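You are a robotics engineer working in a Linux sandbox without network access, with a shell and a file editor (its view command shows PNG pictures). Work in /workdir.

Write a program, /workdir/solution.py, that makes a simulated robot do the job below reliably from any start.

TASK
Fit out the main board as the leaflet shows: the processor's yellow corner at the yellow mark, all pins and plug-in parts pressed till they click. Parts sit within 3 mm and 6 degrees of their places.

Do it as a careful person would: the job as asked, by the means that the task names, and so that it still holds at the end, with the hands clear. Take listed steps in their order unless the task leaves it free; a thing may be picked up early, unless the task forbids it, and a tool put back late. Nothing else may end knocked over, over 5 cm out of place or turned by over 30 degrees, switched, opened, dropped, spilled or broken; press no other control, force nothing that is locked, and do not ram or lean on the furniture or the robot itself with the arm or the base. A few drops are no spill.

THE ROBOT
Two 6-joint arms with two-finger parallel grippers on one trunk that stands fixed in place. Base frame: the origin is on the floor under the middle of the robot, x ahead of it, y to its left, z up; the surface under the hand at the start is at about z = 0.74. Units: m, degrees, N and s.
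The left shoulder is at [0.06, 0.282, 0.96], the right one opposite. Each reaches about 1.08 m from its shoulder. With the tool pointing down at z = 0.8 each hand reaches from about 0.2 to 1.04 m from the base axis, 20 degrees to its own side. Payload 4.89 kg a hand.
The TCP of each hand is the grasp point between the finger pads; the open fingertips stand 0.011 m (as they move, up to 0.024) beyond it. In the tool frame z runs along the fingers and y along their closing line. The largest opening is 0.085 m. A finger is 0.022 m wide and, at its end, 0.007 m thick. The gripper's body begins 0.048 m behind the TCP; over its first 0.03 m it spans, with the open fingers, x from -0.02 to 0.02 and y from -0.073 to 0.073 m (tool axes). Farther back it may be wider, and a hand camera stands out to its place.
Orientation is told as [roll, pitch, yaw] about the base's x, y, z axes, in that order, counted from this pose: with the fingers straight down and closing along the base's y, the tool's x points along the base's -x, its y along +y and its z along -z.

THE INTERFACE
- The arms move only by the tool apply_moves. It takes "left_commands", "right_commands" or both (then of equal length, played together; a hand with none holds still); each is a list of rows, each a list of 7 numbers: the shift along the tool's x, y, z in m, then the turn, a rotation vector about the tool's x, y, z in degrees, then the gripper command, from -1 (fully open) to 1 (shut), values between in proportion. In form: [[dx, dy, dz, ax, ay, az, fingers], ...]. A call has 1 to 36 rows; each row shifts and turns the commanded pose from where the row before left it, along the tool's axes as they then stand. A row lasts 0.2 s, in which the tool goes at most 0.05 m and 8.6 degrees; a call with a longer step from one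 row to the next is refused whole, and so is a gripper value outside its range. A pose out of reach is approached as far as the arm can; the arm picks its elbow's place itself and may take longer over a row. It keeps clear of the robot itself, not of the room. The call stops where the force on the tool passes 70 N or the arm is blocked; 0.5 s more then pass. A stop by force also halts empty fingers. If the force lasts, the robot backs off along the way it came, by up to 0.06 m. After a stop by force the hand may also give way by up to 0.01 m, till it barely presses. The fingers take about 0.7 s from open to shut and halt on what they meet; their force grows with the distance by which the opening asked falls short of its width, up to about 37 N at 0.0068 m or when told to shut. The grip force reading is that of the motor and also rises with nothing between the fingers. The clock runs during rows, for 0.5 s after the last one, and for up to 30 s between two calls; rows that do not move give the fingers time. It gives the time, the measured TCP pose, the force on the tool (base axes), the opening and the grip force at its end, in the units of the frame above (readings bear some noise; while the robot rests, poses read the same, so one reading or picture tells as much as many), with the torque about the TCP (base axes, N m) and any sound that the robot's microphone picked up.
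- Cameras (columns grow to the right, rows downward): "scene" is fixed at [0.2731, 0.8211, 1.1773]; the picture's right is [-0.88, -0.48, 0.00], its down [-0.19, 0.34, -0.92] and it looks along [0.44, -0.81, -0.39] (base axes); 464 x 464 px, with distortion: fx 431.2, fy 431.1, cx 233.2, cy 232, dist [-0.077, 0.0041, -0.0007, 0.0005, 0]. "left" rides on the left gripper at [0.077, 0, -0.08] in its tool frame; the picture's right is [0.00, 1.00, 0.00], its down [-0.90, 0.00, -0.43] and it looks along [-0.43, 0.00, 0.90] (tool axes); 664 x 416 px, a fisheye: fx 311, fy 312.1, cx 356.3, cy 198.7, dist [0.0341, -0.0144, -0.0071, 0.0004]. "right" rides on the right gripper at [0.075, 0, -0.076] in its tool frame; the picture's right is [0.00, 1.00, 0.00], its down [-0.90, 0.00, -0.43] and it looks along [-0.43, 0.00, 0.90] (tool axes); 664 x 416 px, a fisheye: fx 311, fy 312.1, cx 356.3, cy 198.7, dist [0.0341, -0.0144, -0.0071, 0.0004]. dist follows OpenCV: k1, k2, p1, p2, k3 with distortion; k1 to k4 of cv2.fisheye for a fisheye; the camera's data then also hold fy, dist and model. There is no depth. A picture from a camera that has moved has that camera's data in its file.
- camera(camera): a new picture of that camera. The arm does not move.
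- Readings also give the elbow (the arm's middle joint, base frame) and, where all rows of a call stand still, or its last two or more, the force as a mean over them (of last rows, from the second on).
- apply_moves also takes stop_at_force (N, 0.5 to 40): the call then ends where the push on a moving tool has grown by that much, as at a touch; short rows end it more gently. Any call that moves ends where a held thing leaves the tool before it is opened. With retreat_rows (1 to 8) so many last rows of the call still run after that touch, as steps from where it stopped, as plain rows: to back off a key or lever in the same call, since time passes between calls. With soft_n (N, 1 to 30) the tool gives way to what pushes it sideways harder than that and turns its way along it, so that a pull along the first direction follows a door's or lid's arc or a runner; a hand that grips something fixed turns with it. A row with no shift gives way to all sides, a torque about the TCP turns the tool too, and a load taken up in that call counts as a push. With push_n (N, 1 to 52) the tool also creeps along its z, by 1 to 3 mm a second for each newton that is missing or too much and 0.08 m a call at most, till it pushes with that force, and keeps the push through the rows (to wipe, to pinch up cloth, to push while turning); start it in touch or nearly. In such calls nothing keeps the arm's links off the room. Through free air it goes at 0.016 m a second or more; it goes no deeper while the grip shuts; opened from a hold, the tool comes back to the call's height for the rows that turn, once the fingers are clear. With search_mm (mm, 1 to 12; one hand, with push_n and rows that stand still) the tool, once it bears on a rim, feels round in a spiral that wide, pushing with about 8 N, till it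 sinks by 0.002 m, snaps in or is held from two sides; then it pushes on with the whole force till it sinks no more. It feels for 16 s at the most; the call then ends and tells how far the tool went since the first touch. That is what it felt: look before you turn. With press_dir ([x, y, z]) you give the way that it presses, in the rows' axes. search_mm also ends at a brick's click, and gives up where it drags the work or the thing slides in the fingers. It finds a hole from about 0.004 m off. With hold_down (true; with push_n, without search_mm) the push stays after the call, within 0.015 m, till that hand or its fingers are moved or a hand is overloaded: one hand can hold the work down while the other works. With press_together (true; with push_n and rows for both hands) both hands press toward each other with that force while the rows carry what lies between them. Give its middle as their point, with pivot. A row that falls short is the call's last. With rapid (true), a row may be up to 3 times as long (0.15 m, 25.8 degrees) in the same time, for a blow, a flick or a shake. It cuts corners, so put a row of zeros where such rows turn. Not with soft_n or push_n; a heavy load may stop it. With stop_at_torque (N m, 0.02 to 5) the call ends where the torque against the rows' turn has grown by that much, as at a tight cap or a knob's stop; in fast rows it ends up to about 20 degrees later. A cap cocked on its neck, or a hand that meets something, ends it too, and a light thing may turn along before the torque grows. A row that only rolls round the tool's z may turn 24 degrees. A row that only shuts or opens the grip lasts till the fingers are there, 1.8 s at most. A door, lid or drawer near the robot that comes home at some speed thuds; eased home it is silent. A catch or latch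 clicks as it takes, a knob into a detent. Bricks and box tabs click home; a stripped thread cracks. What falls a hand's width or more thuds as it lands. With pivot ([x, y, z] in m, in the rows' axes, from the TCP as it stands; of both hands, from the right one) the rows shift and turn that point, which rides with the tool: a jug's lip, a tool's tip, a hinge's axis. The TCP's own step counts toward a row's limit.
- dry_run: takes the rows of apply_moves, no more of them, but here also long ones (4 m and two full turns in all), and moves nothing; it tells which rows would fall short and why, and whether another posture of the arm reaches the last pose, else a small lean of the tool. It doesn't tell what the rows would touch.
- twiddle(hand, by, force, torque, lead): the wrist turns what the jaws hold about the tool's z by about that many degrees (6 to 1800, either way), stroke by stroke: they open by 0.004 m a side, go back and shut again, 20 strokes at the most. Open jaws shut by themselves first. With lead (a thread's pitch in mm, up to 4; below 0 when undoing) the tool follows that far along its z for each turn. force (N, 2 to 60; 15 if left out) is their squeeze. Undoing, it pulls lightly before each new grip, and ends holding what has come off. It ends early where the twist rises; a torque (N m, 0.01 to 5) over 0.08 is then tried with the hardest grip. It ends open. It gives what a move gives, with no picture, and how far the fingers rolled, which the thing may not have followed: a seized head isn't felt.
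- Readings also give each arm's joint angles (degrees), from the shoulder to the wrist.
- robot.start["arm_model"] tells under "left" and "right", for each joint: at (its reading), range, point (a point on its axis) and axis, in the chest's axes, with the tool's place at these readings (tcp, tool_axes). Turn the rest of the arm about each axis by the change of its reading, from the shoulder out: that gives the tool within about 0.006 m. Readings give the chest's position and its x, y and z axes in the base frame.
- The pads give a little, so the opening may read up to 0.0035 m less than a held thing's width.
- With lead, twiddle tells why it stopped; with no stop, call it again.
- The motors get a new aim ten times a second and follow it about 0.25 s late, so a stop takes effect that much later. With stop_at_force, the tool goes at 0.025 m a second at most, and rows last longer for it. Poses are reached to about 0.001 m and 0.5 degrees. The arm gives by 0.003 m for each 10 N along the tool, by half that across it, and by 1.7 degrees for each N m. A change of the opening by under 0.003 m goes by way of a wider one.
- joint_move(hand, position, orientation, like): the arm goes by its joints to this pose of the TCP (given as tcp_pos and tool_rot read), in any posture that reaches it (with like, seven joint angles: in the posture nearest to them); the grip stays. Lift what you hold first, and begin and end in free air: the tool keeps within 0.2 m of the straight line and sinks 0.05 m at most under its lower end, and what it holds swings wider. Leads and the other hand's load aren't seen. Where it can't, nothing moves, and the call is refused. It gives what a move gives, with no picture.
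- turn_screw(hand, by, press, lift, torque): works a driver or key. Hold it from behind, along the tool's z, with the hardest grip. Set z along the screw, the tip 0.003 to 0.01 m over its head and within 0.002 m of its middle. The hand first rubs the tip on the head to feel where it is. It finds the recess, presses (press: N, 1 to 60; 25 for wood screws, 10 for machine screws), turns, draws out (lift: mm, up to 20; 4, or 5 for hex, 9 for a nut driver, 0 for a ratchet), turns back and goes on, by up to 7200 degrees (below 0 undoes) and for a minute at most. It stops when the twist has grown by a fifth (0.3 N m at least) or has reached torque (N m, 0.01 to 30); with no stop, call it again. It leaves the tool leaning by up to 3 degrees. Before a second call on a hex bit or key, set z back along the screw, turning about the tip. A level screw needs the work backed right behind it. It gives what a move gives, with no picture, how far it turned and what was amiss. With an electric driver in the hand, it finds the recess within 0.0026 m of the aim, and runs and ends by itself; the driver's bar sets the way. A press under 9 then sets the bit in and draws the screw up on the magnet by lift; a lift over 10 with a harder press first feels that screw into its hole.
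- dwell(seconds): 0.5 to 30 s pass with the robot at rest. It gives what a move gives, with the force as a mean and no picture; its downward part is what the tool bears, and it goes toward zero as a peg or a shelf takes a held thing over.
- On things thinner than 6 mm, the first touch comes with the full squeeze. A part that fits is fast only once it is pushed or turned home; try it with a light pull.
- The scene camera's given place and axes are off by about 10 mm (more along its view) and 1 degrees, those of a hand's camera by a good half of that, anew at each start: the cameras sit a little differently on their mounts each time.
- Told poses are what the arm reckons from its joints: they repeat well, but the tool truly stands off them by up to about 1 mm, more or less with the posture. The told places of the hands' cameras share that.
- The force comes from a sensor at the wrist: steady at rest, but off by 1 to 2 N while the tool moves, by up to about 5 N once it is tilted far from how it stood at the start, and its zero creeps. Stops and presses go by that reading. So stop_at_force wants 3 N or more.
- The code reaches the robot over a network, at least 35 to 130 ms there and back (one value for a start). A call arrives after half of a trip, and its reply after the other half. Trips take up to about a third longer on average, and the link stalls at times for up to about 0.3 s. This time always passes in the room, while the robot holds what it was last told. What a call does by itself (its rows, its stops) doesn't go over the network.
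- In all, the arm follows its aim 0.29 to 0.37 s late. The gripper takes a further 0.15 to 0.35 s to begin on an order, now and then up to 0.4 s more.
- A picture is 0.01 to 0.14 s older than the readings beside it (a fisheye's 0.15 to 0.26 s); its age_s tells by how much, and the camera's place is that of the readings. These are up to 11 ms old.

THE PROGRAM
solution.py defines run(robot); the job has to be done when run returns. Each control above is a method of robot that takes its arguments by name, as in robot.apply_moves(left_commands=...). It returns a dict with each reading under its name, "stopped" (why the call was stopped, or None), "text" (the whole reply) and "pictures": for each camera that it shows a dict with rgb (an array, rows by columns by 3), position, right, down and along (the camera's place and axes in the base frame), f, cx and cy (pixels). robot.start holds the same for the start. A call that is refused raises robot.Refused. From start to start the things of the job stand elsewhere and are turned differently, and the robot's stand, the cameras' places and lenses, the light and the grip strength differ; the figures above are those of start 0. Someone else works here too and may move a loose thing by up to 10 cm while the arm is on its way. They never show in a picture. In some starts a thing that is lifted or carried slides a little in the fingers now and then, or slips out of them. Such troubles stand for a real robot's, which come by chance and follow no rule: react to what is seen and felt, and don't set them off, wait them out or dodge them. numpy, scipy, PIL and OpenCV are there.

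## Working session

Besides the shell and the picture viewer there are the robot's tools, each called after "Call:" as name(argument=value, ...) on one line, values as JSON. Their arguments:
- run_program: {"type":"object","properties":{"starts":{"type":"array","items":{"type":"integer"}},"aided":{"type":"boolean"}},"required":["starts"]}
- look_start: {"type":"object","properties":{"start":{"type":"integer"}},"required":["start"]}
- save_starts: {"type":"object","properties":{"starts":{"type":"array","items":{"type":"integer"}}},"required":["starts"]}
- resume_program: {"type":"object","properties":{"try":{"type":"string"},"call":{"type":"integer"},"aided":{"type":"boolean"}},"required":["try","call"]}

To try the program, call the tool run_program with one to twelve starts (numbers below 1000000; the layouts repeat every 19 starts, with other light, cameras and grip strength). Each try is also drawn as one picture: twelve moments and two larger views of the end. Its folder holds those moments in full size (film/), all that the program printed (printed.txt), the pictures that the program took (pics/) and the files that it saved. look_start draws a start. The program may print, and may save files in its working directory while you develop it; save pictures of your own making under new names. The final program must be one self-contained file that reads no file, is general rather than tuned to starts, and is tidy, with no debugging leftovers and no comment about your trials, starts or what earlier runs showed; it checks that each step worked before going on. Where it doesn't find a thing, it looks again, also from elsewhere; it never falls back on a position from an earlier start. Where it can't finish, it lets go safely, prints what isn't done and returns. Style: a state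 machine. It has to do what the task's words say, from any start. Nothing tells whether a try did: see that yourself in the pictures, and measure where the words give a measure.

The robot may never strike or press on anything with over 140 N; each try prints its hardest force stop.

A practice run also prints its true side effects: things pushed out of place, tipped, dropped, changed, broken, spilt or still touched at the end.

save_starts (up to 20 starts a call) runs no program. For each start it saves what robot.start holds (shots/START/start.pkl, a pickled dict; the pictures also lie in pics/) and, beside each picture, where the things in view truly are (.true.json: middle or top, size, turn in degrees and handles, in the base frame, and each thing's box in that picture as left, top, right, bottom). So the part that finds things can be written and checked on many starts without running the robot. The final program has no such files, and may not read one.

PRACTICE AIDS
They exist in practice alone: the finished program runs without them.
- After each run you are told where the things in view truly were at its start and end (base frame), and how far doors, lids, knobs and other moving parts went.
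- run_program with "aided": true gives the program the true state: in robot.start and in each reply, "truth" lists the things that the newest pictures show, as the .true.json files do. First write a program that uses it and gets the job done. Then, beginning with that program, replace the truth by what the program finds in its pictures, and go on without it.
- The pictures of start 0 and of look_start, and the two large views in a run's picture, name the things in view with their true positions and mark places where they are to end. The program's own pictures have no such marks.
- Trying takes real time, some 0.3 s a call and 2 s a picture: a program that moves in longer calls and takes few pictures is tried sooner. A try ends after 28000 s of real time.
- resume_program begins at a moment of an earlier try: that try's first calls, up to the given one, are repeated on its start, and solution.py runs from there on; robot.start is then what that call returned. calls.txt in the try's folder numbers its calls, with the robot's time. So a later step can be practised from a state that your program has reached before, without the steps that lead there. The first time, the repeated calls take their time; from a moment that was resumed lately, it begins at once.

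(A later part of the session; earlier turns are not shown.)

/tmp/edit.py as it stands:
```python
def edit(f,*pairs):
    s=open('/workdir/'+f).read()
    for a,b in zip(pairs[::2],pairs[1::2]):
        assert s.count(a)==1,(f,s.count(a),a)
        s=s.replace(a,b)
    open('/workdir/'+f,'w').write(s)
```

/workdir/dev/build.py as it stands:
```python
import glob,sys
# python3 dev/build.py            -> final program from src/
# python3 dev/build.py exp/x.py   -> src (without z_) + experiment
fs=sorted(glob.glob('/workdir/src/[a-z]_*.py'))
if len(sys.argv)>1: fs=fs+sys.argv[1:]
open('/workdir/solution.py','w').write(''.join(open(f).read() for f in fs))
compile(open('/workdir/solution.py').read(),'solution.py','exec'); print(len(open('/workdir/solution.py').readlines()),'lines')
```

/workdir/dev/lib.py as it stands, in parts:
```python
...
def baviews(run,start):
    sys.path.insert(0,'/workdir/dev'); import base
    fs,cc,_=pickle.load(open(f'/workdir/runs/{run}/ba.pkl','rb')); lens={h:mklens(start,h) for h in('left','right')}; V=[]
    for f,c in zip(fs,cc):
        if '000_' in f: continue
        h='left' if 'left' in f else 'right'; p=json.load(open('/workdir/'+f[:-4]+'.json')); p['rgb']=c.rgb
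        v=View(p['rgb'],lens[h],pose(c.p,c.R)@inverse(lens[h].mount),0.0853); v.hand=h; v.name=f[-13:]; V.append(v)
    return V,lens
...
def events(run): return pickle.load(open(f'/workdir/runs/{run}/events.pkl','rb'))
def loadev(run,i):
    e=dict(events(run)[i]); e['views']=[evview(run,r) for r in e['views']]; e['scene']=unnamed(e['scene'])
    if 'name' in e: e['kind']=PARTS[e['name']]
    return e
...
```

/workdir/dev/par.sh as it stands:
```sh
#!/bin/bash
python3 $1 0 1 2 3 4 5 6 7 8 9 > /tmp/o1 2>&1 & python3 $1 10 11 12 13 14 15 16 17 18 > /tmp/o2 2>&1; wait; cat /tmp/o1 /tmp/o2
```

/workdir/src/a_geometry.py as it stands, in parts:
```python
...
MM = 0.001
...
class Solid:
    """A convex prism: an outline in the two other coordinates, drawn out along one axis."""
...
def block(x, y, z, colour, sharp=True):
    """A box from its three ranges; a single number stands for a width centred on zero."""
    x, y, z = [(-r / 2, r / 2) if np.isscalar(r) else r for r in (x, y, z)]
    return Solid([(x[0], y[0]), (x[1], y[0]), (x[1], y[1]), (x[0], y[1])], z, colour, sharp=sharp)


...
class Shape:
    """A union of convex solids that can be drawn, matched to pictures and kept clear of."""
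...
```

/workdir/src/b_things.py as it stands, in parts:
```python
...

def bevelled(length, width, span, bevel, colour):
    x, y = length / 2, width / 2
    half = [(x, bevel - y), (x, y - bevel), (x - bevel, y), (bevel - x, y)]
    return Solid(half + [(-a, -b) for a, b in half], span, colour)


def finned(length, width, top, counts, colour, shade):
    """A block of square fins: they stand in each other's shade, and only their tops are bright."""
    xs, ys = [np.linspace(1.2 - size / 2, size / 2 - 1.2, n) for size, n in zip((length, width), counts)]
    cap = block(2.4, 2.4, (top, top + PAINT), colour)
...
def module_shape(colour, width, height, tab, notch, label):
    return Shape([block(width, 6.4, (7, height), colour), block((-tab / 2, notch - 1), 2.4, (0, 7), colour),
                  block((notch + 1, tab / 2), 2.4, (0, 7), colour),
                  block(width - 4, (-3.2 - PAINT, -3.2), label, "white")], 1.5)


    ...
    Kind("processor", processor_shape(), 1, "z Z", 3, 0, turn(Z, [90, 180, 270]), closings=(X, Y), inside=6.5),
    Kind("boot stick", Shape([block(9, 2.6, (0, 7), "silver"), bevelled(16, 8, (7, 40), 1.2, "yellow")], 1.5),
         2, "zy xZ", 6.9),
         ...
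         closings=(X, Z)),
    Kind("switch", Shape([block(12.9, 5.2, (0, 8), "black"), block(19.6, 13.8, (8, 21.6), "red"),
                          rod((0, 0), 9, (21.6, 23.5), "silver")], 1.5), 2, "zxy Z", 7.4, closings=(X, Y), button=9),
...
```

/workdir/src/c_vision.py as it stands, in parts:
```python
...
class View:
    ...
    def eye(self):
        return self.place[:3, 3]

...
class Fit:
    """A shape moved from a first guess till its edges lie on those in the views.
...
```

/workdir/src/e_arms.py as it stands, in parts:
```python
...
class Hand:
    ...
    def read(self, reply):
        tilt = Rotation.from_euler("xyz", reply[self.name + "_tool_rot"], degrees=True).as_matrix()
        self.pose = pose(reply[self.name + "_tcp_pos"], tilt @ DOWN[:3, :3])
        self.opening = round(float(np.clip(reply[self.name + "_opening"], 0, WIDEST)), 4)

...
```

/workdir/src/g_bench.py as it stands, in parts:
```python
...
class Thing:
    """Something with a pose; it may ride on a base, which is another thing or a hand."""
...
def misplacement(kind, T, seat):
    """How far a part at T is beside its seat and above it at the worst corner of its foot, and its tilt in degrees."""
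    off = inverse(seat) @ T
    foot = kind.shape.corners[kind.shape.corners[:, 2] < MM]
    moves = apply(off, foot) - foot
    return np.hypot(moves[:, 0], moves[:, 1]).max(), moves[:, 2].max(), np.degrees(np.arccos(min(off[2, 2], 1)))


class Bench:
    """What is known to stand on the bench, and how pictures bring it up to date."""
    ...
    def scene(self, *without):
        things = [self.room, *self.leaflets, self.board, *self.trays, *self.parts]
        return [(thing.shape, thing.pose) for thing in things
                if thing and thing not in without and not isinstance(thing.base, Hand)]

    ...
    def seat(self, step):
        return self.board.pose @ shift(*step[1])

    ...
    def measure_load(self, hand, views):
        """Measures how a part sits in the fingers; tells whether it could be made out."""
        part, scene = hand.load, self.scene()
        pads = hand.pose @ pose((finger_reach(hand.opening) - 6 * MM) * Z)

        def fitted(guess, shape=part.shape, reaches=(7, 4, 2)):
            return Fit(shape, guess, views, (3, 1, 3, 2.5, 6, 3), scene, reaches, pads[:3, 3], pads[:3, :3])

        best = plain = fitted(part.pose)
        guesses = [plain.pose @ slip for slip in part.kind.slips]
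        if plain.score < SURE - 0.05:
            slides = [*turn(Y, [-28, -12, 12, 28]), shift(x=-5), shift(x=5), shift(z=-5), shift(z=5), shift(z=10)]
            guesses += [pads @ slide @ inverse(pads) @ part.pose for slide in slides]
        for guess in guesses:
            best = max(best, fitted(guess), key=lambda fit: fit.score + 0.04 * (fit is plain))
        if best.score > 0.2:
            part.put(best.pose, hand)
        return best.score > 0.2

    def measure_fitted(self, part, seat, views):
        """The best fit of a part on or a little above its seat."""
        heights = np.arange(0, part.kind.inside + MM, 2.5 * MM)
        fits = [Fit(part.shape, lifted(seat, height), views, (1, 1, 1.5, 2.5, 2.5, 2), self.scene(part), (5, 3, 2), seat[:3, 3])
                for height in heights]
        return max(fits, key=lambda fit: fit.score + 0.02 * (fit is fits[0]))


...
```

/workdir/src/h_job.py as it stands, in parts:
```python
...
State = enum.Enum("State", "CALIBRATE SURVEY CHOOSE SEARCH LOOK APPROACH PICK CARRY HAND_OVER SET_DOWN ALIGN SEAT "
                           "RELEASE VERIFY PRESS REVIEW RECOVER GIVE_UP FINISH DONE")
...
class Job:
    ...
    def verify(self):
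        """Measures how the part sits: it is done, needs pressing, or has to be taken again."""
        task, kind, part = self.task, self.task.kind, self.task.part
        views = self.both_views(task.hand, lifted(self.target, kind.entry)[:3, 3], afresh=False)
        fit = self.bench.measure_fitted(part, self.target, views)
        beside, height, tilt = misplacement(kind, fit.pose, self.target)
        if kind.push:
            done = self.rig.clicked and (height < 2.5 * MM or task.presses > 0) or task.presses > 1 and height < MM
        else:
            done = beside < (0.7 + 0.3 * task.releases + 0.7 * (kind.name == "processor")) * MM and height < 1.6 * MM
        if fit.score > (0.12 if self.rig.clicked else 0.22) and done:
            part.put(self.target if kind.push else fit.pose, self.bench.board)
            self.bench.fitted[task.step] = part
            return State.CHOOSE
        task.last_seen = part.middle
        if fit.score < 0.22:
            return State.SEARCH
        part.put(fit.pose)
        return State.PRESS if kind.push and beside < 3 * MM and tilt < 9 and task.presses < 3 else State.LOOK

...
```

```bash
cd /workdir; cat > /tmp/e2.py <<'E'
import sys; sys.path.insert(0,'/workdir/dev')
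from edit import edit
edit('src/b_things.py',
'''def bevelled(length, width, span, bevel, colour):
    x, y = length / 2, width / 2
    half = [(x, bevel - y), (x, y - bevel), (x - bevel, y), (bevel - x, y)]
    return Solid(half + [(-a, -b) for a, b in half], span, colour)
''','''def bevelled(length, width, span, bevel, colour):
    """A box with its edges taken off, as two crossed prisms."""
    def octagon(x, y):
        half = np.array([(x, bevel - y), (x, y - bevel), (x - bevel, y), (bevel - x, y)])
        return np.vstack([half, -half])

    return [Solid(octagon(length / 2, width / 2), (span[0] + bevel, span[1] - bevel), colour),
            Solid(octagon(width / 2, np.ptp(span) / 2) + (0, np.mean(span)), (bevel - length / 2, length / 2 - bevel), colour, "x")]
''',
'Shape([block(width, 6.4, (7, height), colour), block(','Shape([*bevelled(width, 6.4, (7, height), 0.6, colour), block(',
'bevelled(16, 8, (7, 40), 1.2, "yellow")]','*bevelled(16, 8, (7, 40), 1.6, "yellow")]',
'block(19.6, 13.8, (8, 21.6), "red"),','*bevelled(19.6, 13.8, (8, 21.6), 0.6, "red"),')
edit('src/g_bench.py',
'''        def fitted(guess, shape=part.shape, reaches=(7, 4, 2)):
            return Fit(shape, guess, views, (3, 1, 3, 2.5, 6, 3), scene, reaches, pads[:3, 3], pads[:3, :3])

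        best = plain = fitted(part.pose)
        guesses = [plain.pose @ slip for slip in part.kind.slips]
''','''        def fitted(guess, slack=(3, 1, 3, 2.5, 6, 3), reaches=(7, 4, 2)):
            return Fit(part.shape, guess, views, slack, scene, reaches, pads[:3, 3], pads[:3, :3])

        best = plain = fitted(part.pose, (1.5, 0.7, 1.5) + (part.shape.radius / 0.02,) * 3, (5, 3, 2))
        guesses = [part.pose] + [plain.pose @ slip for slip in part.kind.slips]
''',
'key=lambda fit: fit.score + 0.04 * (fit is plain))','key=lambda fit: fit.score + (0.035 + 3 / (fit.seen + 5)) * (fit is plain))',
'(1, 1, 1.5, 2.5, 2.5, 2), self.scene(part), (5, 3, 2), seat[:3, 3])','(1, 1, 1.5, 3.5, 3.5, 2), self.scene(part), (5, 3, 2), seat[:3, 3])')
edit('src/h_job.py',
'''        if kind.push:
            done = self.rig.clicked and (height < 2.5 * MM or task.presses > 0) or task.presses > 1 and height < MM
''','''        askew = tilt > 5.5 and fit.score > 0.45 and task.releases < 3
        if kind.push:
            done = self.rig.clicked and (height < 2.5 * MM or task.presses > 0) or task.presses > 1 and height < MM
''',
'''        if fit.score > (0.12 if self.rig.clicked else 0.22) and done:''','''        if fit.score > (0.12 if self.rig.clicked else 0.22) and done and not askew:''',
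'''        return State.PRESS if kind.push and beside < 3 * MM and tilt < 9 and task.presses < 3 else State.LOOK''',
'''        return State.PRESS if kind.push and beside < 3 * MM and not askew and tilt < 9 and task.presses < 3 else State.LOOK''')
E
python3 /tmp/e2.py; cat > /tmp/t6.py <<'E'
exec(open('/workdir/dev/lib.py').read())
for run in sorted(glob.glob('/workdir/runs/013_*')):
    run=os.path.basename(run)
    for i,e in enumerate(events(run)):
        if e['tag']!='fitted': continue
        e=loadev(run,i); b=Bench(np.eye(4)); b.scene=lambda *a:e['scene']; p=Thing(e['kind'].shape,e['pose'],e['kind'])
        f=b.measure_fitted(p,e['before'],e['views']); x=misplacement(p.kind,f.pose,e['before'])
        print(run[9:],i,e['name'],'%.2f/%.0f beside %.1f height %.1f tilt %.1f'%(f.score,f.seen,x[0]*1e3,x[1]*1e3,x[2]))
E
python3 /tmp/t6.py; grep -h "fitted" runs/013_*/log.txt | sed 's/.*fitted//; s/beside.*truth//' | tr '\n' ';'; time dev/par.sh dev/plans.py
```

```text
0 3 coin cell 0.58/38 beside 0.2 height -0.2 tilt 0.4
0 6 disk module 0.66/190 beside 0.6 height 0.1 tilt 0.7
0 9 memory card 0.59/355 beside 0.2 height -0.0 tilt 0.4
1 3 processor 0.61/241 beside 0.3 height 0.3 tilt 0.7
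1 6 cooler 0.64/1208 beside 0.4 height 0.1 tilt 0.2
1 9 push pin 0.42/64 beside 0.7 height 0.1 tilt 0.3
1 14 push pin 0.38/85 beside 0.4 height 0.7 tilt 0.6
12 4 boot stick 0.77/122 beside 0.3 height 2.0 tilt 5.5
12 9 security module 0.58/140 beside 0.1 height 0.4 tilt 0.6
12 12 memory card 0.57/399 beside 0.1 height -0.4 tilt 0.2
16 3 narrow heat sink 0.70/464 beside 0.5 height -0.6 tilt 1.1
16 6 square heat sink 0.75/487 beside 0.2 height -0.6 tilt 0.3
16 9 switch 0.54/208 beside 0.5 height 1.2 tilt 1.6
16 13 buzzer 0.49/66 beside 0.2 height 0.6 tilt 0.6
3 4 sound card 0.55/219 beside 1.1 height 0.4 tilt 0.2
3 12 network card 0.41/279 beside 0.8 height 0.5 tilt 0.3
5 3 processor 0.58/214 beside 0.2 height 0.1 tilt 0.9
5 6 cooler 0.66/1370 beside 0.7 height -0.1 tilt 0.2
5 18 push pin 0.47/89 beside 0.2 height 0.5 tilt 0.5
5 28 push pin 0.45/95 beside 0.5 height 0.8 tilt 2.2
6 3 narrow heat sink 0.66/451 beside 0.4 height -0.6 tilt 1.1
6 6 square heat sink 0.66/423 beside 0.2 height -0.5 tilt 0.5
6 10 switch 0.57/179 beside 0.5 height 1.0 tilt 1.4
6 13 buzzer 0.49/74 beside 0.2 height 0.8 tilt 0.8
8 4 network card 0.45/358 beside 1.1 height 0.3 tilt 0.2
 coin cell beside 0.2 height -0.2 tilt 0.2 (-0.1 -0.1 -0.2)(-0.2 -0.1 -0.2) ev3 score 0.57/37; disk module (-0.2 0.5 0.5) tilt 0/0; memory card (-0.4 -0.0 1.3) tilt 0/0; processor (-0.7 1.0 0.1) tilt 1/0; cooler (0.5 1.6 -0.2) tilt 0/0; push pin (0.1 2.1 1.6) tilt 0/1; push pin (-0.3 0.3 1.0) tilt 1/2; boot stick (0.3 -0.4 0.7) tilt 3/6; security module (1.1 0.5 0.3) tilt 0/0; memory card (-0.8 0.1 1.5) tilt 0/0; narrow heat sink (0.6 -0.6 0.4) tilt 1/0; square heat sink (0.4 0.5 0.3) tilt 0/0; switch beside 0.2 height 0.5 tilt 0.7 (-0.1 -0.1 0.4)(-0.5 -0.5 -0.5) ev9 score 0.54/137; buzzer beside 0.2 height 0.6 tilt 0.5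 (-0.1 -0.2 0.6)(0.2 0.5 0.0) ev13 score 0.49/65; sound card (0.6 -1.1 0.3) tilt 0/0; network card (-0.3 -1.0 0.3) tilt 0/0; processor (-0.6 0.2 0.3) tilt 1/0; cooler (-0.5 -0.5 0.0) tilt 0/0; push pin (-0.6 0.5 0.2) tilt 0/0; push pin (-0.2 0.8 1.0) tilt 2/1; narrow heat sink (-0.4 -0.9 0.4) tilt 1/0; square heat sink (-0.7 -1.1 0.4) tilt 1/0; switch beside 0.2 height 0.5 tilt 0.5 (-0.1 -0.2 0.4)(-0.3 -0.3 -0.1) ev10 score 0.52/122; buzzer beside 0.2 height 0.8 tilt 0.6 (-0.1 0.1 0.7)(0.3 0.6 -0.1) ev13 score 0.49/74; network card (-0.1 0.6 0.5) tilt 0/0;0 20s processor 14; push pin 15H; push pin 16H; push pin 15H; push pin 18H; sound card 12H; network card 11H
1 19s processor 14; push pin 16H; push pin 21H; push pin 34H; sound card 14H; network card 14H
2 23s processor 15; push pin 17H; push pin 23H; push pin 24H; push pin 30H; sound card 18H; network card 16H
3 18s processor 15; push pin 17H; push pin 22; push pin 25H; push pin 30H; sound card 15H; network card 20H
4 19s processor 15; push pin 15H; push pin 16H; push pin 17H; push pin 24H; sound card 12H; network card 16H
5 24s processor 15; push pin 19H; push pin 21; push pin 15H; push pin 41H; sound card 15H; network card 15H
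6 18s processor 14; push pin 18H; push pin 18H; push pin 19H; push pin 21H; switch 16H; sound card 15H; network card 13H
7 19s processor 15; push pin 16H; push pin 20H; push pin 20H; push pin 22H; sound card 14H; network card 15H
8 19s processor 14; push pin 17H; push pin 20H; push pin 26H; push pin 27H; sound card 16H; network card 14H
9 17s push pin 16H; push pin 19H; push pin 26; push pin 36H; switch MISSING; sound card 14H; network card 13H
10 23s processor 14; push pin 16H; push pin 16H; push pin 19H; sound card 18H; network card 14H
11 22s processor 14; push pin 15; push pin 16H; push pin 23H; sound card 13H; network card 14H
12 18s processor 16; push pin 15H; push pin 19H; push pin 20H; push pin 25H; sound card 14H; network card 17H
13 19s processor 14; push pin 16H; push pin 16H; push pin 19H; push pin 18H; sound card 12H; network card 14H
14 22s processor 14; push pin 16; push pin 24; push pin 26H; sound card 15H; network card 14H
15 17s processor 14; push pin 15H; push pin 21H; push pin 24H; push pin 38H; sound card 13H; network card 13H
16 20s processor 14; push pin 16H; push pin 17H; push pin 20H; push pin 27H; buzzer 40H; sound card 13H; network card 14H
17 23s processor 15; push pin 18H; push pin 18; push pin 26H; push pin NOPLAN pick 10.3 seat 1.6; sound card 15H; network card 19H
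18 16s processor 14; push pin 16H; push pin 22H; push pin 22H; push pin 25H; sound card 14H
real	3m16.485s
user	6m9.523s
sys	0m4.015s
```

```bash
cd /workdir; grep -n "askew" src/h_job.py | head -3; grep -n "way_home" src/f_plans.py | head -2; python3 dev/build.py exp/log.py; cat dev/mock.py | head -60; free -m
```

```text
347:        askew = tilt > 5.5 and fit.score > 0.45 and task.releases < 3
352:        if fit.score > (0.12 if self.rig.clicked else 0.22) and done and not askew:
360:        return State.PRESS if kind.push and beside < 3 * MM and not askew and tilt < 9 and task.presses < 3 else State.LOOK
82:            way_home = hand.posture(np.linspace(above, hand.joints(hand.home), 6)[:3])[0]
83:            free += list(some[gap_between(hand.balls(np.array([tools[some], *way_home])), obstacle).min(0) > 0.022])
2599 lines
# kinematic stand-in for logic tests: python3 dev/mock.py LAYOUT [step indices to keep]
exec(open('/workdir/dev/lib.py').read())
for _f in sorted(glob.glob('/workdir/src/z_*.py')): exec(compile(open(_f).read(),_f,'exec'))
exec(compile(open('/workdir/exp/log.py').read(),'/workdir/exp/log.py','exec'))
class Mock:
    class Refused(Exception): pass
    def __init__(s,n):
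        s.start=pickle.load(open(f'/workdir/shots/{n}/start.pkl','rb')); r=pickle.load(open(f'/workdir/dev/layout{n}.pkl','rb')); s.B=r['board']
        s.fixed=[(ROOM,r['room']),(LEAFLET,r['leaflet']),(BOARD,s.B),(TRAYS[0],r['trays'][0]),(TRAYS[1],r['trays'][1])]; r0=Relief(s.fixed)
        s.parts=[[PARTS[k],settled(SHAPES[k],T[None],r0)[0] if k in('sound card','network card') else T,None] for k,T,m in r['parts'] if m>0.25]
        s.tool={h:toolpose(s.start,h) for h in('left','right')}; s.op={h:0.085 for h in s.tool}; s.lens={h:mklens(n,h) for h in s.tool}; s.clock=0; s.rng=np.random.default_rng(n)
        for l in s.lens.values(): l.mount=twisted(l.told,np.r_[s.rng.normal(size=3)*0.003,s.rng.normal(size=3)*0.005],l.told[:3,3])
        s.hold={h:None for h in s.tool}; s.snapped=set(); s.H={h:Hand(h,s.start) for h in s.tool}
    def apply_moves(s,stop_at_force=None,push_n=None,**k):
        h='left' if 'left_commands' in k else 'right'; rows=np.array(k[h+'_commands']); o='right' if h=='left' else 'left'; text=''; stopped=None; worst=1
        assert 1<=len(rows)<=36 and np.linalg.norm(rows[:,:3],axis=1).max()<=0.05 and np.linalg.norm(rows[:,3:6],axis=1).max()<=8.6
        if push_n: rows=np.array([[*np.array(k['press_dir'])*0.0005,0,0,0,rows[0,6]]]*30)
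        for row in rows:
            s.clock+=0.2*(0.25 if push_n else 1); old=s.tool[h]; s.tool[h]=old@pose(row[:3],Rotation.from_rotvec(row[3:6],degrees=True).as_matrix()); ask=(1-row[6])/2*0.085; hold=s.hold[h]
            if hold and ask>s.op[h]: s.hold[h]=hold=None
            if not hold:
                if ask<s.op[h]-1e-4:
                    for p in s.parts:
                        q=apply(inverse(s.tool[h])@p[1],p[0].shape.cloud); q=q[(np.abs(q[:,0])<0.0112)&(np.abs(q[:,1])<s.op[h]/2)&(q[:,2]<finger_reach(np.ptp(q[:,1]).clip(0,s.op[h]))+0.0002)&(q[:,2]>-0.02)]
                        if len(q)>2 and np.ptp(q[:,1])>ask:
                            ask=np.ptp(q[:,1]); s.hold[h]=hold=(p,shift(y=-1e3*(q[:,1].min()+q[:,1].max())/2)@inverse(s.tool[h])@p[1]); break
                s.op[h]=ask
            if hold and not (s.hold[o] and s.hold[o][0] is hold[0]):
                p=hold[0]; p[1]=s.tool[h]@hold[1]; foot=apply(inverse(s.B),p[1][:3,3])*1e3
                for st in STEPS:
                    if st[0]==p[0].name and np.linalg.norm(foot[:2]-st[1][:2])<1.5 and foot[2]<st[1][2] and (stop_at_force or push_n):
                        s.tool[h]=lifted(s.tool[h],(st[1][2]-foot[2])*MM); p[1]=s.tool[h]@hold[1]; stopped='touch' if stop_at_force else None
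                        if p[0].push and st not in s.snapped: s.snapped.add(st); text='heard: snap'
                if stopped or text: break
            if not push_n:
                pts=apply(s.tool[h],np.vstack(hand_points(round(s.op[h]/MM)))[::2]); sc=s.fixed+[(p[0].shape,p[1]) for p in s.parts if not(hold and p is hold[0])]+[(hand_shape(round(s.op[o],3)),s.tool[o])]
                if hold and not stop_at_force and np.linalg.norm(row[:3])>0.0085: pts=np.vstack([pts,apply(hold[0][1],hold[0][0].shape.cloud[::3])])
                for sh,T in sc:
                    if np.linalg.norm(apply(T,sh.middle)-s.tool[h][:3,3])<sh.radius+0.2:
                        c=sh.clearance(apply(inverse(T),pts),0.003).min()
                        if c<worst: worst=c; what=shape_name(sh)
                if s.H[h].leeway(s.tool[h])<-25: P('!!! out of reach',h,f1(s.H[h].joints(s.tool[h])))
        if worst<-0.0005: P('!!! COLLISION',h,what,'%.1f'%(worst*1e3),stop_at_force)
        s.clock+=0.5; r={'clock':s.clock,'stopped':stopped,'text':text}
        for h,T in s.tool.items(): r.update({h+'_tcp_pos':T[:3,3],h+'_tool_rot':Rotation.from_matrix(T[:3,:3]@DOWN[:3,:3].T).as_euler('xyz',degrees=True),h+'_opening':s.op[h],h+'_contact_force':np.zeros(3)})
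        return r
    def camera(s,camera):
        l=s.lens[camera]; v=View(None,l,s.tool[camera],0); sc=s.fixed+[(p[0].shape,p[1]) for p in s.parts]+[(hand_shape(round(s.op[h],4)),T) for h,T in s.tool.items()]
        k=1.6; W,H=int(664/k),int(416/k); g=np.dstack(np.meshgrid((np.arange(W)+.5)*664/W-.5,(np.arange(H)+.5)*416/H-.5)).reshape(-1,2); im=np.zeros((len(g),3)); rays=v.rays(g+s.rng.uniform(-.4,.4,g.shape))
        for a in range(0,len(g),12000):
            d,w,c,n=trace(sc,v.eye,rays[a:a+12000]); im[a:a+12000]=np.where((w>=0)[:,None],COLOURS[c]*(0.8+0.2*n[:,2:]+0.07*n[:,:1]+0.04*n[:,1:2]),90)
        im=cv2.GaussianBlur(cv2.resize(im.reshape(H,W,3).astype(np.float32),(664,416),interpolation=cv2.INTER_LINEAR),(0,0),0.4)+s.rng.normal(size=(416,664,1))*1.5
        rgb=im.clip(0,255).astype(np.uint8); cv2.imwrite('pics/%03d_%s.png'%(Dev.calls,camera),rgb[...,::-1]); return {'pictures':{camera:{'rgb':rgb}}}
n=int(sys.argv[1]); d=f'/workdir/runs/mock_start{n}'; os.makedirs(d+'/pics',exist_ok=True); os.chdir(d); m=Mock(n)
if sys.argv[2:]:
    keep=[STEPS[int(i)] for i in sys.argv[2:]]; STEPS[:]=keep
run(m)
               total        used        free      shared  buff/cache   available
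Mem:            3984         276        3798          13          67        3708
Swap:              0           0           0
```

Call:
run_program(starts=[19,20,21,22,23,24,25,26,27,28], aided=true)

```text
start 19: the program ran to its end; ended at 1419 s after 674 calls; force stops 0; side effects: none; picture: runs/014_start19/film.png
truly, at the start (base frame, m): main board middle [0.656, 0.044, 0.759], turned -173.0 degrees; processor middle [0.781, -0.128, 0.759], turned -3.0 degrees; finned cooler middle [0.81, -0.219, 0.762], turned 4.0 degrees; push pin middle [0.724, -0.131, 0.751], turned -105.0 degrees; push pin middle [0.715, -0.104, 0.751], turned -102.0 degrees; push pin middle [0.729, -0.237, 0.751], turned -39.0 degrees; push pin middle [0.676, -0.289, 0.746], turned -177.0 degrees; memory card middle [0.617, -0.171, 0.761], turned -93.0 degrees; memory card middle [0.652, -0.173, 0.761], turned -93.0 degrees; sound card middle [0.943, 0.311, 0.741], turned 175.0 degrees; network card middle [0.758, 0.363, 0.745], turned -150.0 degrees; square heat sink middle [0.878, 0.048, 0.75], turned 154.0 degrees; narrow heat sink middle [0.562, 0.355, 0.751], turned -62.0 degrees; disk module middle [0.678, 0.318, 0.766], turned -90.0 degrees; security module middle [0.678, 0.268, 0.76], turned -90.0 degrees; boot stick middle [0.678, 0.218, 0.766], turned -90.0 degrees
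truly, at the end (base frame, m): main board middle [0.656, 0.043, 0.759], turned -173.0 degrees; finned cooler middle [0.622, 0.019, 0.786], turned -173.0 degrees; push pin middle [0.59, -0.023, 0.783], turned -7.0 degrees; push pin middle [0.581, 0.052, 0.783], turned -99.0 degrees; push pin middle [0.655, 0.061, 0.783], turned 81.0 degrees; push pin middle [0.664, -0.013, 0.783], turned -34.0 degrees; memory card middle [0.614, 0.089, 0.777], turned -173.0 degrees; memory card middle [0.611, 0.112, 0.777], turned -173.0 degrees; sound card middle [0.754, 0.01, 0.793], turned -173.0 degrees; network card middle [0.718, -0.007, 0.793], turned -172.0 degrees; square heat sink middle [0.709, 0.067, 0.771], turned -173.0 degrees; narrow heat sink middle [0.558, 0.009, 0.772], turned 7.0 degrees; disk module middle [0.741, 0.134, 0.781], turned -173.0 degrees; security module middle [0.703, 0.129, 0.775], turned -173.0 degrees; boot stick middle [0.747, 0.102, 0.781], turned -173.0 degrees; start button block middle [0.709, 0.102, 0.773], turned 7.0 degrees
push pin: the push pin slipped out of the fingers
buzzer: the buzzer slipped out of the fingers
disk module: the disk module slipped out of the fingers
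disk module: the disk module has moved in the fingers
The board is fitted out.

start 20: the program ran to its end; ended at 1110 s after 515 calls; force stops 0; side effects: none; picture: runs/014_start20/film.png
truly, at the start (base frame, m): main board middle [0.579, 0.036, 0.759], turned -92.0 degrees; processor middle [0.703, -0.131, 0.759], turned 0.0 degrees; finned cooler middle [0.683, -0.271, 0.761], turned 0.0 degrees; push pin middle [0.618, -0.126, 0.766], turned 90.0 degrees; push pin middle [0.504, -0.155, 0.747], turned -71.0 degrees; push pin middle [0.654, -0.161, 0.751], turned -138.0 degrees; push pin middle [0.604, -0.224, 0.751], turned -53.0 degrees; memory card middle [0.54, -0.182, 0.761], turned -90.0 degrees; memory card middle [0.575, -0.182, 0.761], turned -90.0 degrees; sound card middle [0.771, 0.336, 0.742], turned -56.0 degrees; network card middle [0.713, 0.204, 0.75], turned 148.0 degrees; square heat sink middle [0.759, 0.013, 0.75], turned -30.0 degrees; narrow heat sink middle [0.625, 0.349, 0.755], turned 152.0 degrees; disk module middle [0.586, 0.316, 0.766], turned -89.0 degrees; security module middle [0.587, 0.266, 0.76], turned -89.0 degrees; boot stick middle [0.587, 0.216, 0.766], turned -89.0 degrees
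truly, at the end (base frame, m): main board middle [0.579, 0.036, 0.759], turned -92.0 degrees; finned cooler middle [0.598, 0.0, 0.786], turned -92.0 degrees; push pin middle [0.562, 0.039, 0.783], turned 119.0 degrees; push pin middle [0.559, -0.036, 0.783], turned -171.0 degrees; push pin middle [0.635, -0.039, 0.783], turned 164.0 degrees; push pin middle [0.637, 0.036, 0.783], turned 103.0 degrees; memory card middle [0.504, 0.003, 0.777], turned -92.0 degrees; memory card middle [0.528, 0.002, 0.777], turned -92.0 degrees; sound card middle [0.627, 0.129, 0.793], turned -92.0 degrees; network card middle [0.638, 0.091, 0.793], turned -92.0 degrees; square heat sink middle [0.564, 0.093, 0.771], turned -1.0 degrees; narrow heat sink middle [0.598, -0.065, 0.772], turned 88.0 degrees; disk module middle [0.503, 0.135, 0.781], turned -92.0 degrees; security module middle [0.502, 0.097, 0.775], turned -92.0 degrees; boot stick middle [0.535, 0.136, 0.781], turned -92.0 degrees; start button block middle [0.529, 0.098, 0.773], turned 89.0 degrees
push pin: the fingers met something on their way to the push pin
The board is fitted out.

start 21: the program ran to its end; ended at 1227 s after 561 calls; force stops 0; side effects: none; picture: runs/014_start21/film.png
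truly, at the start (base frame, m): main board middle [0.696, 0.147, 0.759], turned -91.0 degrees; processor middle [0.752, -0.041, 0.759], turned 12.0 degrees; finned cooler middle [0.809, -0.148, 0.762], turned 18.0 degrees; push pin middle [0.646, -0.038, 0.749], turned 176.0 degrees; push pin middle [0.694, -0.068, 0.751], turned 101.0 degrees; push pin middle [0.714, -0.137, 0.751], turned -88.0 degrees; push pin middle [0.708, -0.095, 0.751], turned -25.0 degrees; memory card middle [0.605, -0.126, 0.761], turned -78.0 degrees; memory card middle [0.639, -0.119, 0.761], turned -78.0 degrees; sound card middle [0.812, 0.379, 0.745], turned -137.0 degrees; network card middle [0.45, 0.359, 0.742], turned 74.0 degrees; square heat sink middle [0.705, 0.37, 0.755], turned -159.0 degrees; narrow heat sink middle [0.516, 0.26, 0.751], turned 103.0 degrees; disk module middle [0.628, 0.418, 0.766], turned -90.0 degrees; security module middle [0.628, 0.368, 0.76], turned -90.0 degrees; boot stick middle [0.628, 0.318, 0.766], turned -90.0 degrees
truly, at the end (base frame, m): main board middle [0.696, 0.147, 0.759], turned -91.0 degrees; finned cooler middle [0.715, 0.11, 0.786], turned 0.0 degrees; push pin middle [0.753, 0.072, 0.783], turned -21.0 degrees; push pin middle [0.753, 0.147, 0.783], turned 136.0 degrees; push pin middle [0.678, 0.148, 0.783], turned 70.0 degrees; push pin middle [0.678, 0.073, 0.783], turned 159.0 degrees; memory card middle [0.621, 0.111, 0.777], turned -91.0 degrees; memory card middle [0.645, 0.111, 0.777], turned -91.0 degrees; sound card middle [0.742, 0.24, 0.793], turned -91.0 degrees; network card middle [0.754, 0.202, 0.793], turned -90.0 degrees; square heat sink middle [0.679, 0.203, 0.771], turned 89.0 degrees; narrow heat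 sink middle [0.717, 0.045, 0.772], turned 90.0 degrees; disk module middle [0.618, 0.243, 0.781], turned -91.0 degrees; security module middle [0.617, 0.205, 0.775], turned -91.0 degrees; boot stick middle [0.649, 0.245, 0.781], turned -91.0 degrees; start button block middle [0.644, 0.207, 0.773], turned 90.0 degrees
push pin: the fingers did not close on the push pin as planned
buzzer: the fingers did not close on the buzzer as planned
The board is fitted out.

start 22: the program ran to its end; ended at 1337 s after 631 calls; force stops 0; side effects: none; picture: runs/014_start22/film.png
truly, at the start (base frame, m): main board middle [0.618, 0.146, 0.759], turned -90.0 degrees; processor middle [0.677, -0.041, 0.759], turned -2.0 degrees; finned cooler middle [0.768, -0.144, 0.76], turned -108.0 degrees; push pin middle [0.598, -0.062, 0.751], turned 53.0 degrees; push pin middle [0.486, -0.045, 0.751], turned 132.0 degrees; push pin middle [0.579, -0.092, 0.751], turned -83.0 degrees; push pin middle [0.585, -0.203, 0.746], turned 111.0 degrees; memory card middle [0.513, -0.088, 0.761], turned -92.0 degrees; memory card middle [0.548, -0.089, 0.761], turned -92.0 degrees; sound card middle [0.702, 0.442, 0.749], turned 53.0 degrees; network card middle [0.802, 0.298, 0.742], turned -82.0 degrees; square heat sink middle [0.362, 0.467, 0.75], turned -27.0 degrees; narrow heat sink middle [0.691, 0.348, 0.756], turned -97.0 degrees; disk module middle [0.527, 0.441, 0.766], turned -87.0 degrees; security module middle [0.529, 0.391, 0.76], turned -87.0 degrees; boot stick middle [0.531, 0.341, 0.766], turned -87.0 degrees
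truly, at the end (base frame, m): main board middle [0.617, 0.146, 0.759], turned -89.0 degrees; finned cooler middle [0.638, 0.111, 0.786], turned -89.0 degrees; push pin middle [0.675, 0.148, 0.783], turned -162.0 degrees; push pin middle [0.6, 0.147, 0.783], turned -72.0 degrees; push pin middle [0.676, 0.073, 0.783], turned 2.0 degrees; push pin middle [0.601, 0.073, 0.783], turned 168.0 degrees; memory card middle [0.568, 0.11, 0.777], turned -90.0 degrees; memory card middle [0.544, 0.109, 0.777], turned -89.0 degrees; sound card middle [0.662, 0.241, 0.793], turned -89.0 degrees; network card middle [0.674, 0.203, 0.793], turned -90.0 degrees; square heat sink middle [0.6, 0.202, 0.771], turned 0.0 degrees; narrow heat sink middle [0.64, 0.045, 0.772], turned 90.0 degrees; disk module middle [0.537, 0.241, 0.781], turned -89.0 degrees; security module middle [0.538, 0.203, 0.775], turned -90.0 degrees; boot stick middle [0.569, 0.244, 0.781], turned -89.0 degrees; start button block middle [0.565, 0.206, 0.773], turned 90.0 degrees
push pin: the fingers did not close on the push pin as planned
push pin: the push pin slipped out of the fingers
narrow heat sink: the narrow heat sink slipped out of the fingers
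disk module: the right hand fell short: None
The board is fitted out.

start 23: the program ran to its end; ended at 1185 s after 560 calls; force stops 0; side effects: none; picture: runs/014_start23/film.png
truly, at the start (base frame, m): main board middle [0.576, 0.093, 0.759], turned -90.0 degrees; processor middle [0.647, -0.086, 0.759], turned 0.0 degrees; finned cooler middle [0.71, -0.199, 0.761], turned 107.0 degrees; push pin middle [0.421, -0.021, 0.746], turned -88.0 degrees; push pin middle [0.583, -0.155, 0.751], turned -180.0 degrees; push pin middle [0.627, -0.132, 0.751], turned -4.0 degrees; push pin middle [0.608, -0.256, 0.746], turned 67.0 degrees; memory card middle [0.485, -0.138, 0.761], turned -90.0 degrees; memory card middle [0.52, -0.138, 0.761], turned -90.0 degrees; sound card middle [0.385, 0.075, 0.741], turned 84.0 degrees; network card middle [0.463, 0.352, 0.75], turned 40.0 degrees; square heat sink middle [0.733, 0.374, 0.75], turned 112.0 degrees; narrow heat sink middle [0.73, 0.2, 0.751], turned 23.0 degrees; disk module middle [0.528, 0.368, 0.766], turned -90.0 degrees; security module middle [0.528, 0.318, 0.76], turned -90.0 degrees; boot stick middle [0.528, 0.268, 0.766], turned -90.0 degrees
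truly, at the end (base frame, m): main board middle [0.575, 0.092, 0.759], turned -89.0 degrees; finned cooler middle [0.596, 0.057, 0.786], turned -180.0 degrees; push pin middle [0.634, 0.019, 0.783], turned 127.0 degrees; push pin middle [0.633, 0.095, 0.783], turned -67.0 degrees; push pin middle [0.558, 0.094, 0.783], turned -27.0 degrees; push pin middle [0.558, 0.019, 0.783], turned -176.0 degrees; memory card middle [0.502, 0.056, 0.777], turned -89.0 degrees; memory card middle [0.526, 0.056, 0.777], turned -89.0 degrees; sound card middle [0.62, 0.187, 0.793], turned -90.0 degrees; network card middle [0.632, 0.149, 0.793], turned -90.0 degrees; square heat sink middle [0.558, 0.148, 0.771], turned -90.0 degrees; narrow heat sink middle [0.598, -0.008, 0.772], turned -89.0 degrees; disk module middle [0.495, 0.188, 0.781], turned -90.0 degrees; security module middle [0.496, 0.15, 0.775], turned -89.0 degrees; boot stick middle [0.527, 0.19, 0.781], turned -89.0 degrees; start button block middle [0.523, 0.152, 0.773], turned -89.0 degrees
coin cell: the coin cell is not to be made out in the fingers
coin cell: the coin cell is not to be made out in the fingers
coin cell: the coin cell is not to be made out in the fingers
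coin cell: the coin cell is not to be made out in the fingers
coin cell: the coin cell cannot be put down as it is held
The board is fitted out.

start 24: the program ran to its end; ended at 1608 s after 774 calls; force stops 0; side effects: none; picture: runs/014_start24/film.png
truly, at the start (base frame, m): main board middle [0.67, 0.09, 0.759], turned -90.0 degrees; processor middle [0.753, -0.081, 0.759], turned 0.0 degrees; finned cooler middle [0.753, -0.163, 0.762], turned -90.0 degrees; push pin middle [0.431, 0.02, 0.746], turned -60.0 degrees; push pin middle [0.683, -0.135, 0.751], turned 115.0 degrees; push pin middle [0.533, -0.163, 0.746], turned 40.0 degrees; push pin middle [0.504, -0.17, 0.746], turned -1.0 degrees; memory card middle [0.591, -0.134, 0.761], turned -90.0 degrees; memory card middle [0.626, -0.134, 0.761], turned -90.0 degrees; sound card middle [0.779, 0.394, 0.746], turned 15.0 degrees; network card middle [0.496, 0.287, 0.742], turned -42.0 degrees; square heat sink middle [0.833, 0.021, 0.75], turned -163.0 degrees; narrow heat sink middle [0.829, 0.154, 0.751], turned -61.0 degrees; disk module middle [0.666, 0.377, 0.766], turned -88.0 degrees; security module middle [0.668, 0.327, 0.76], turned -88.0 degrees; boot stick middle [0.67, 0.277, 0.766], turned -88.0 degrees
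truly, at the end (base frame, m): main board middle [0.669, 0.09, 0.759], turned -90.0 degrees; finned cooler middle [0.689, 0.054, 0.786], turned 0.0 degrees; push pin middle [0.652, 0.017, 0.783], turned -100.0 degrees; push pin middle [0.727, 0.092, 0.783], turned 25.0 degrees; push pin middle [0.652, 0.091, 0.783], turned -49.0 degrees; push pin middle [0.727, 0.017, 0.783], turned 161.0 degrees; memory card middle [0.595, 0.054, 0.777], turned -90.0 degrees; memory card middle [0.619, 0.054, 0.777], turned -90.0 degrees; sound card middle [0.715, 0.184, 0.793], turned -90.0 degrees; network card middle [0.727, 0.146, 0.793], turned -90.0 degrees; square heat sink middle [0.652, 0.146, 0.771], turned -90.0 degrees; narrow heat sink middle [0.692, -0.011, 0.772], turned -90.0 degrees; disk module middle [0.59, 0.186, 0.781], turned -90.0 degrees; security module middle [0.59, 0.148, 0.775], turned -90.0 degrees; boot stick middle [0.622, 0.188, 0.781], turned -90.0 degrees; start button block middle [0.617, 0.15, 0.773], turned 90.0 degrees
sound card: the sound card slipped out of the fingers
sound card: the fingers did not close on the sound card as planned
sound card: there is no room to take the sound card
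sound card: there is no room to take the sound card
sound card: there is no room to take the sound card
sound card: there is no room to take the sound card
sound card: there is no room to take the sound card
sound card: there is no room to take the sound card
The board is fitted out.

start 25: the program ran to its end; ended at 1231 s after 558 calls; force stops 0; side effects: none; picture: runs/014_start25/film.png
truly, at the start (base frame, m): main board middle [0.62, 0.04, 0.759], turned -90.0 degrees; processor middle [0.664, -0.132, 0.759], turned -1.0 degrees; finned cooler middle [0.687, -0.262, 0.762], turned 92.0 degrees; push pin middle [0.465, -0.112, 0.746], turned 156.0 degrees; push pin middle [0.565, -0.127, 0.751], turned -11.0 degrees; push pin middle [0.582, -0.22, 0.751], turned -83.0 degrees; push pin middle [0.617, -0.253, 0.751], turned 151.0 degrees; memory card middle [0.501, -0.18, 0.761], turned -91.0 degrees; memory card middle [0.536, -0.181, 0.761], turned -91.0 degrees; sound card middle [0.793, 0.234, 0.744], turned -147.0 degrees; network card middle [0.439, 0.012, 0.742], turned -118.0 degrees; square heat sink middle [0.81, 0.315, 0.75], turned 71.0 degrees; narrow heat sink middle [0.378, 0.213, 0.751], turned 83.0 degrees; disk module middle [0.578, 0.318, 0.766], turned -90.0 degrees; security module middle [0.578, 0.268, 0.76], turned -90.0 degrees; boot stick middle [0.578, 0.218, 0.766], turned -90.0 degrees
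truly, at the end (base frame, m): main board middle [0.62, 0.04, 0.759], turned -90.0 degrees; finned cooler middle [0.64, 0.004, 0.786], turned 0.0 degrees; push pin middle [0.678, -0.033, 0.783], turned 22.0 degrees; push pin middle [0.677, 0.042, 0.783], turned -74.0 degrees; push pin middle [0.603, -0.033, 0.783], turned -25.0 degrees; push pin middle [0.602, 0.041, 0.783], turned -64.0 degrees; memory card middle [0.57, 0.004, 0.777], turned -90.0 degrees; memory card middle [0.546, 0.004, 0.777], turned -90.0 degrees; sound card middle [0.665, 0.134, 0.793], turned -90.0 degrees; network card middle [0.677, 0.096, 0.793], turned -90.0 degrees; square heat sink middle [0.603, 0.096, 0.771], turned -90.0 degrees; narrow heat sink middle [0.642, -0.061, 0.772], turned -90.0 degrees; disk module middle [0.54, 0.136, 0.781], turned -90.0 degrees; security module middle [0.541, 0.098, 0.775], turned -90.0 degrees; boot stick middle [0.572, 0.138, 0.781], turned -89.0 degrees; start button block middle [0.568, 0.1, 0.773], turned 90.0 degrees
The board is fitted out.

start 26: the program ran to its end; ended at 1219 s after 537 calls; force stops 0; side effects: none; picture: runs/014_start26/film.png
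truly, at the start (base frame, m): main board middle [0.567, 0.091, 0.759], turned -89.0 degrees; processor middle [0.616, -0.085, 0.759], turned 12.0 degrees; finned cooler middle [0.669, -0.188, 0.762], turned -155.0 degrees; push pin middle [0.536, -0.045, 0.746], turned -88.0 degrees; push pin middle [0.57, -0.109, 0.751], turned -69.0 degrees; push pin middle [0.565, -0.147, 0.751], turned -6.0 degrees; push pin middle [0.447, -0.223, 0.749], turned -62.0 degrees; memory card middle [0.468, -0.169, 0.761], turned -78.0 degrees; memory card middle [0.502, -0.162, 0.761], turned -78.0 degrees; sound card middle [0.643, 0.378, 0.75], turned 102.0 degrees; network card middle [0.721, 0.146, 0.742], turned 121.0 degrees; square heat sink middle [0.371, 0.01, 0.75], turned 4.0 degrees; narrow heat sink middle [0.741, 0.274, 0.751], turned 11.0 degrees; disk module middle [0.509, 0.372, 0.766], turned -83.0 degrees; security module middle [0.516, 0.323, 0.76], turned -83.0 degrees; boot stick middle [0.522, 0.273, 0.766], turned -83.0 degrees
truly, at the end (base frame, m): main board middle [0.566, 0.091, 0.759], turned -89.0 degrees; finned cooler middle [0.587, 0.055, 0.786], turned 1.0 degrees; push pin middle [0.624, 0.094, 0.783], turned -29.0 degrees; push pin middle [0.549, 0.092, 0.783], turned -104.0 degrees; push pin middle [0.551, 0.017, 0.783], turned -105.0 degrees; push pin middle [0.625, 0.018, 0.783], turned -93.0 degrees; memory card middle [0.517, 0.054, 0.777], turned -89.0 degrees; memory card middle [0.493, 0.054, 0.777], turned -89.0 degrees; sound card middle [0.61, 0.186, 0.793], turned -89.0 degrees; network card middle [0.623, 0.148, 0.793], turned -89.0 degrees; square heat sink middle [0.548, 0.147, 0.771], turned -89.0 degrees; narrow heat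 sink middle [0.59, -0.009, 0.772], turned 91.0 degrees; disk module middle [0.486, 0.186, 0.781], turned -89.0 degrees; security module middle [0.486, 0.148, 0.775], turned -89.0 degrees; boot stick middle [0.518, 0.188, 0.781], turned -89.0 degrees; start button block middle [0.513, 0.15, 0.773], turned -89.0 degrees
coin cell: the right hand fell short: None
The board is fitted out.

start 27: the program ran to its end; ended at 1085 s after 524 calls; force stops 0; side effects: none; picture: runs/014_start27/film.png
truly, at the start (base frame, m): main board middle [0.684, 0.036, 0.759], turned -86.0 degrees; processor middle [0.747, -0.136, 0.759], turned 0.0 degrees; finned cooler middle [0.807, -0.246, 0.762], turned -135.0 degrees; push pin middle [0.654, -0.121, 0.751], turned -76.0 degrees; push pin middle [0.556, -0.153, 0.749], turned -86.0 degrees; push pin middle [0.694, -0.178, 0.751], turned -29.0 degrees; push pin middle [0.497, -0.166, 0.746], turned -50.0 degrees; memory card middle [0.585, -0.188, 0.761], turned -90.0 degrees; memory card middle [0.62, -0.188, 0.761], turned -90.0 degrees; sound card middle [0.849, -0.012, 0.741], turned -79.0 degrees; network card middle [0.474, 0.23, 0.742], turned 147.0 degrees; square heat sink middle [0.875, 0.339, 0.75], turned -26.0 degrees; narrow heat sink middle [0.481, 0.373, 0.751], turned -11.0 degrees; disk module middle [0.628, 0.318, 0.766], turned -90.0 degrees; security module middle [0.628, 0.268, 0.76], turned -90.0 degrees; boot stick middle [0.628, 0.218, 0.766], turned -90.0 degrees
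truly, at the end (base frame, m): main board middle [0.684, 0.036, 0.759], turned -86.0 degrees; finned cooler middle [0.706, 0.002, 0.786], turned -87.0 degrees; push pin middle [0.671, -0.038, 0.783], turned 0.0 degrees; push pin middle [0.742, 0.042, 0.783], turned 172.0 degrees; push pin middle [0.746, -0.034, 0.783], turned -90.0 degrees; push pin middle [0.667, 0.036, 0.783], turned -98.0 degrees; memory card middle [0.612, -0.004, 0.777], turned -86.0 degrees; memory card middle [0.636, -0.003, 0.777], turned -87.0 degrees; sound card middle [0.724, 0.133, 0.793], turned -86.0 degrees; network card middle [0.738, 0.096, 0.793], turned -86.0 degrees; square heat sink middle [0.663, 0.091, 0.771], turned -176.0 degrees; narrow heat sink middle [0.712, -0.063, 0.772], turned -87.0 degrees; disk module middle [0.599, 0.127, 0.781], turned -87.0 degrees; security module middle [0.601, 0.089, 0.775], turned -87.0 degrees; boot stick middle [0.631, 0.131, 0.781], turned -87.0 degrees; start button block middle [0.628, 0.093, 0.773], turned -86.0 degrees
The board is fitted out.

start 28: the program ran to its end; ended at 4049 s after 1937 calls; force stops 0; side effects: none; picture: runs/014_start28/film.png
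truly, at the start (base frame, m): main board middle [0.62, 0.04, 0.759], turned -90.0 degrees; processor middle [0.746, -0.14, 0.759], turned 1.0 degrees; finned cooler middle [0.523, -0.157, 0.76], turned 0.0 degrees; push pin middle [0.661, -0.091, 0.746], turned 83.0 degrees; push pin middle [0.65, -0.204, 0.751], turned 157.0 degrees; push pin middle [0.696, -0.174, 0.751], turned -56.0 degrees; push pin middle [0.704, -0.269, 0.751], turned -161.0 degrees; memory card middle [0.585, -0.196, 0.761], turned -89.0 degrees; memory card middle [0.62, -0.195, 0.761], turned -89.0 degrees; sound card middle [0.787, 0.252, 0.741], turned -95.0 degrees; network card middle [0.623, 0.305, 0.749], turned -96.0 degrees; square heat sink middle [0.763, 0.003, 0.75], turned 140.0 degrees; narrow heat sink middle [0.419, 0.042, 0.751], turned 38.0 degrees; disk module middle [0.573, 0.339, 0.766], turned -96.0 degrees; security module middle [0.568, 0.289, 0.76], turned -96.0 degrees; boot stick middle [0.563, 0.239, 0.766], turned -96.0 degrees
truly, at the end (base frame, m): main board middle [0.62, 0.04, 0.759], turned -90.0 degrees; finned cooler middle [0.64, 0.003, 0.786], turned 0.0 degrees; push pin middle [0.678, 0.041, 0.783], turned 111.0 degrees; push pin middle [0.602, -0.034, 0.783], turned -167.0 degrees; push pin middle [0.603, 0.041, 0.783], turned -16.0 degrees; push pin middle [0.677, -0.034, 0.783], turned 15.0 degrees; memory card middle [0.585, -0.196, 0.761], turned -89.0 degrees; memory card middle [0.62, -0.195, 0.761], turned -89.0 degrees; sound card middle [0.842, 0.229, 0.762], turned -12.0 degrees; network card middle [0.678, 0.095, 0.793], turned -90.0 degrees; square heat sink middle [0.603, 0.096, 0.771], turned 180.0 degrees; narrow heat sink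 middle [0.642, -0.062, 0.772], turned -90.0 degrees; disk module middle [0.541, 0.136, 0.781], turned -91.0 degrees; security module middle [0.541, 0.098, 0.775], turned -91.0 degrees; boot stick middle [0.573, 0.138, 0.781], turned -90.0 degrees; start button block middle [0.568, 0.1, 0.773], turned 90.0 degrees
ng on their way to the push pin
push pin: the push pin is not to be seen
push pin: the push pin is not to be made out in the fingers
push pin: the push pin is not to be made out in the fingers
push pin: the push pin is not to be made out in the fingers
push pin: the push pin is not to be made out in the fingers
buzzer: the buzzer is not to be seen
buzzer: there is no room to take the buzzer
buzzer: the buzzer is not to be seen
buzzer: the buzzer is not to be seen
buzzer: the buzzer is not to be seen
coin cell: the coin cell is not to be made out in the fingers
coin cell: the coin cell did not go in
coin cell: the coin cell did not go in
coin cell: the coin cell is not to be made out in the fingers
coin cell: there is no room to take the coin cell
coin cell: the fingers did not close on the coin cell as planned
coin cell: the fingers did not close on the coin cell as planned
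coin cell: there is no room to take the coin cell
coin cell: there is no room to take the coin cell
coin cell: there is no room to take the coin cell
coin cell: there is no room to take the coin cell
coin cell: there is no room to take the coin cell
coin cell: there is no room to take the coin cell
coin cell: there is no room to take the coin cell
coin cell: there is no room to take the coin cell
memory card: the memory card is not to be seen
memory card: the memory card is not to be seen
memory card: the memory card is not to be seen
memory card: the memory card is not to be seen
memory card: the memory card is not to be seen
memory card: the memory card is not to be seen
memory card: the memory card is not to be seen
memory card: the memory card is not to be seen
sound card: the fingers did not close on the sound card as planned
sound card: the fingers met something on their way to the sound card
sound card: there is no room to take the sound card
sound card: there is no room to take the sound card
sound card: there is no room to take the sound card
sound card: there is no room to take the sound card
sound card: there is no room to take the sound card
sound card: there is no room to take the sound card
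sound card: there is no room to take the sound card
sound card: there is no room to take the sound card
sound card: there is no room to take the sound card
sound card: there is no room to take the sound card
sound card: there is no room to take the sound card
sound card: there is no room to take the sound card
sound card: there is no room to take the sound card
The board is fitted out.
```

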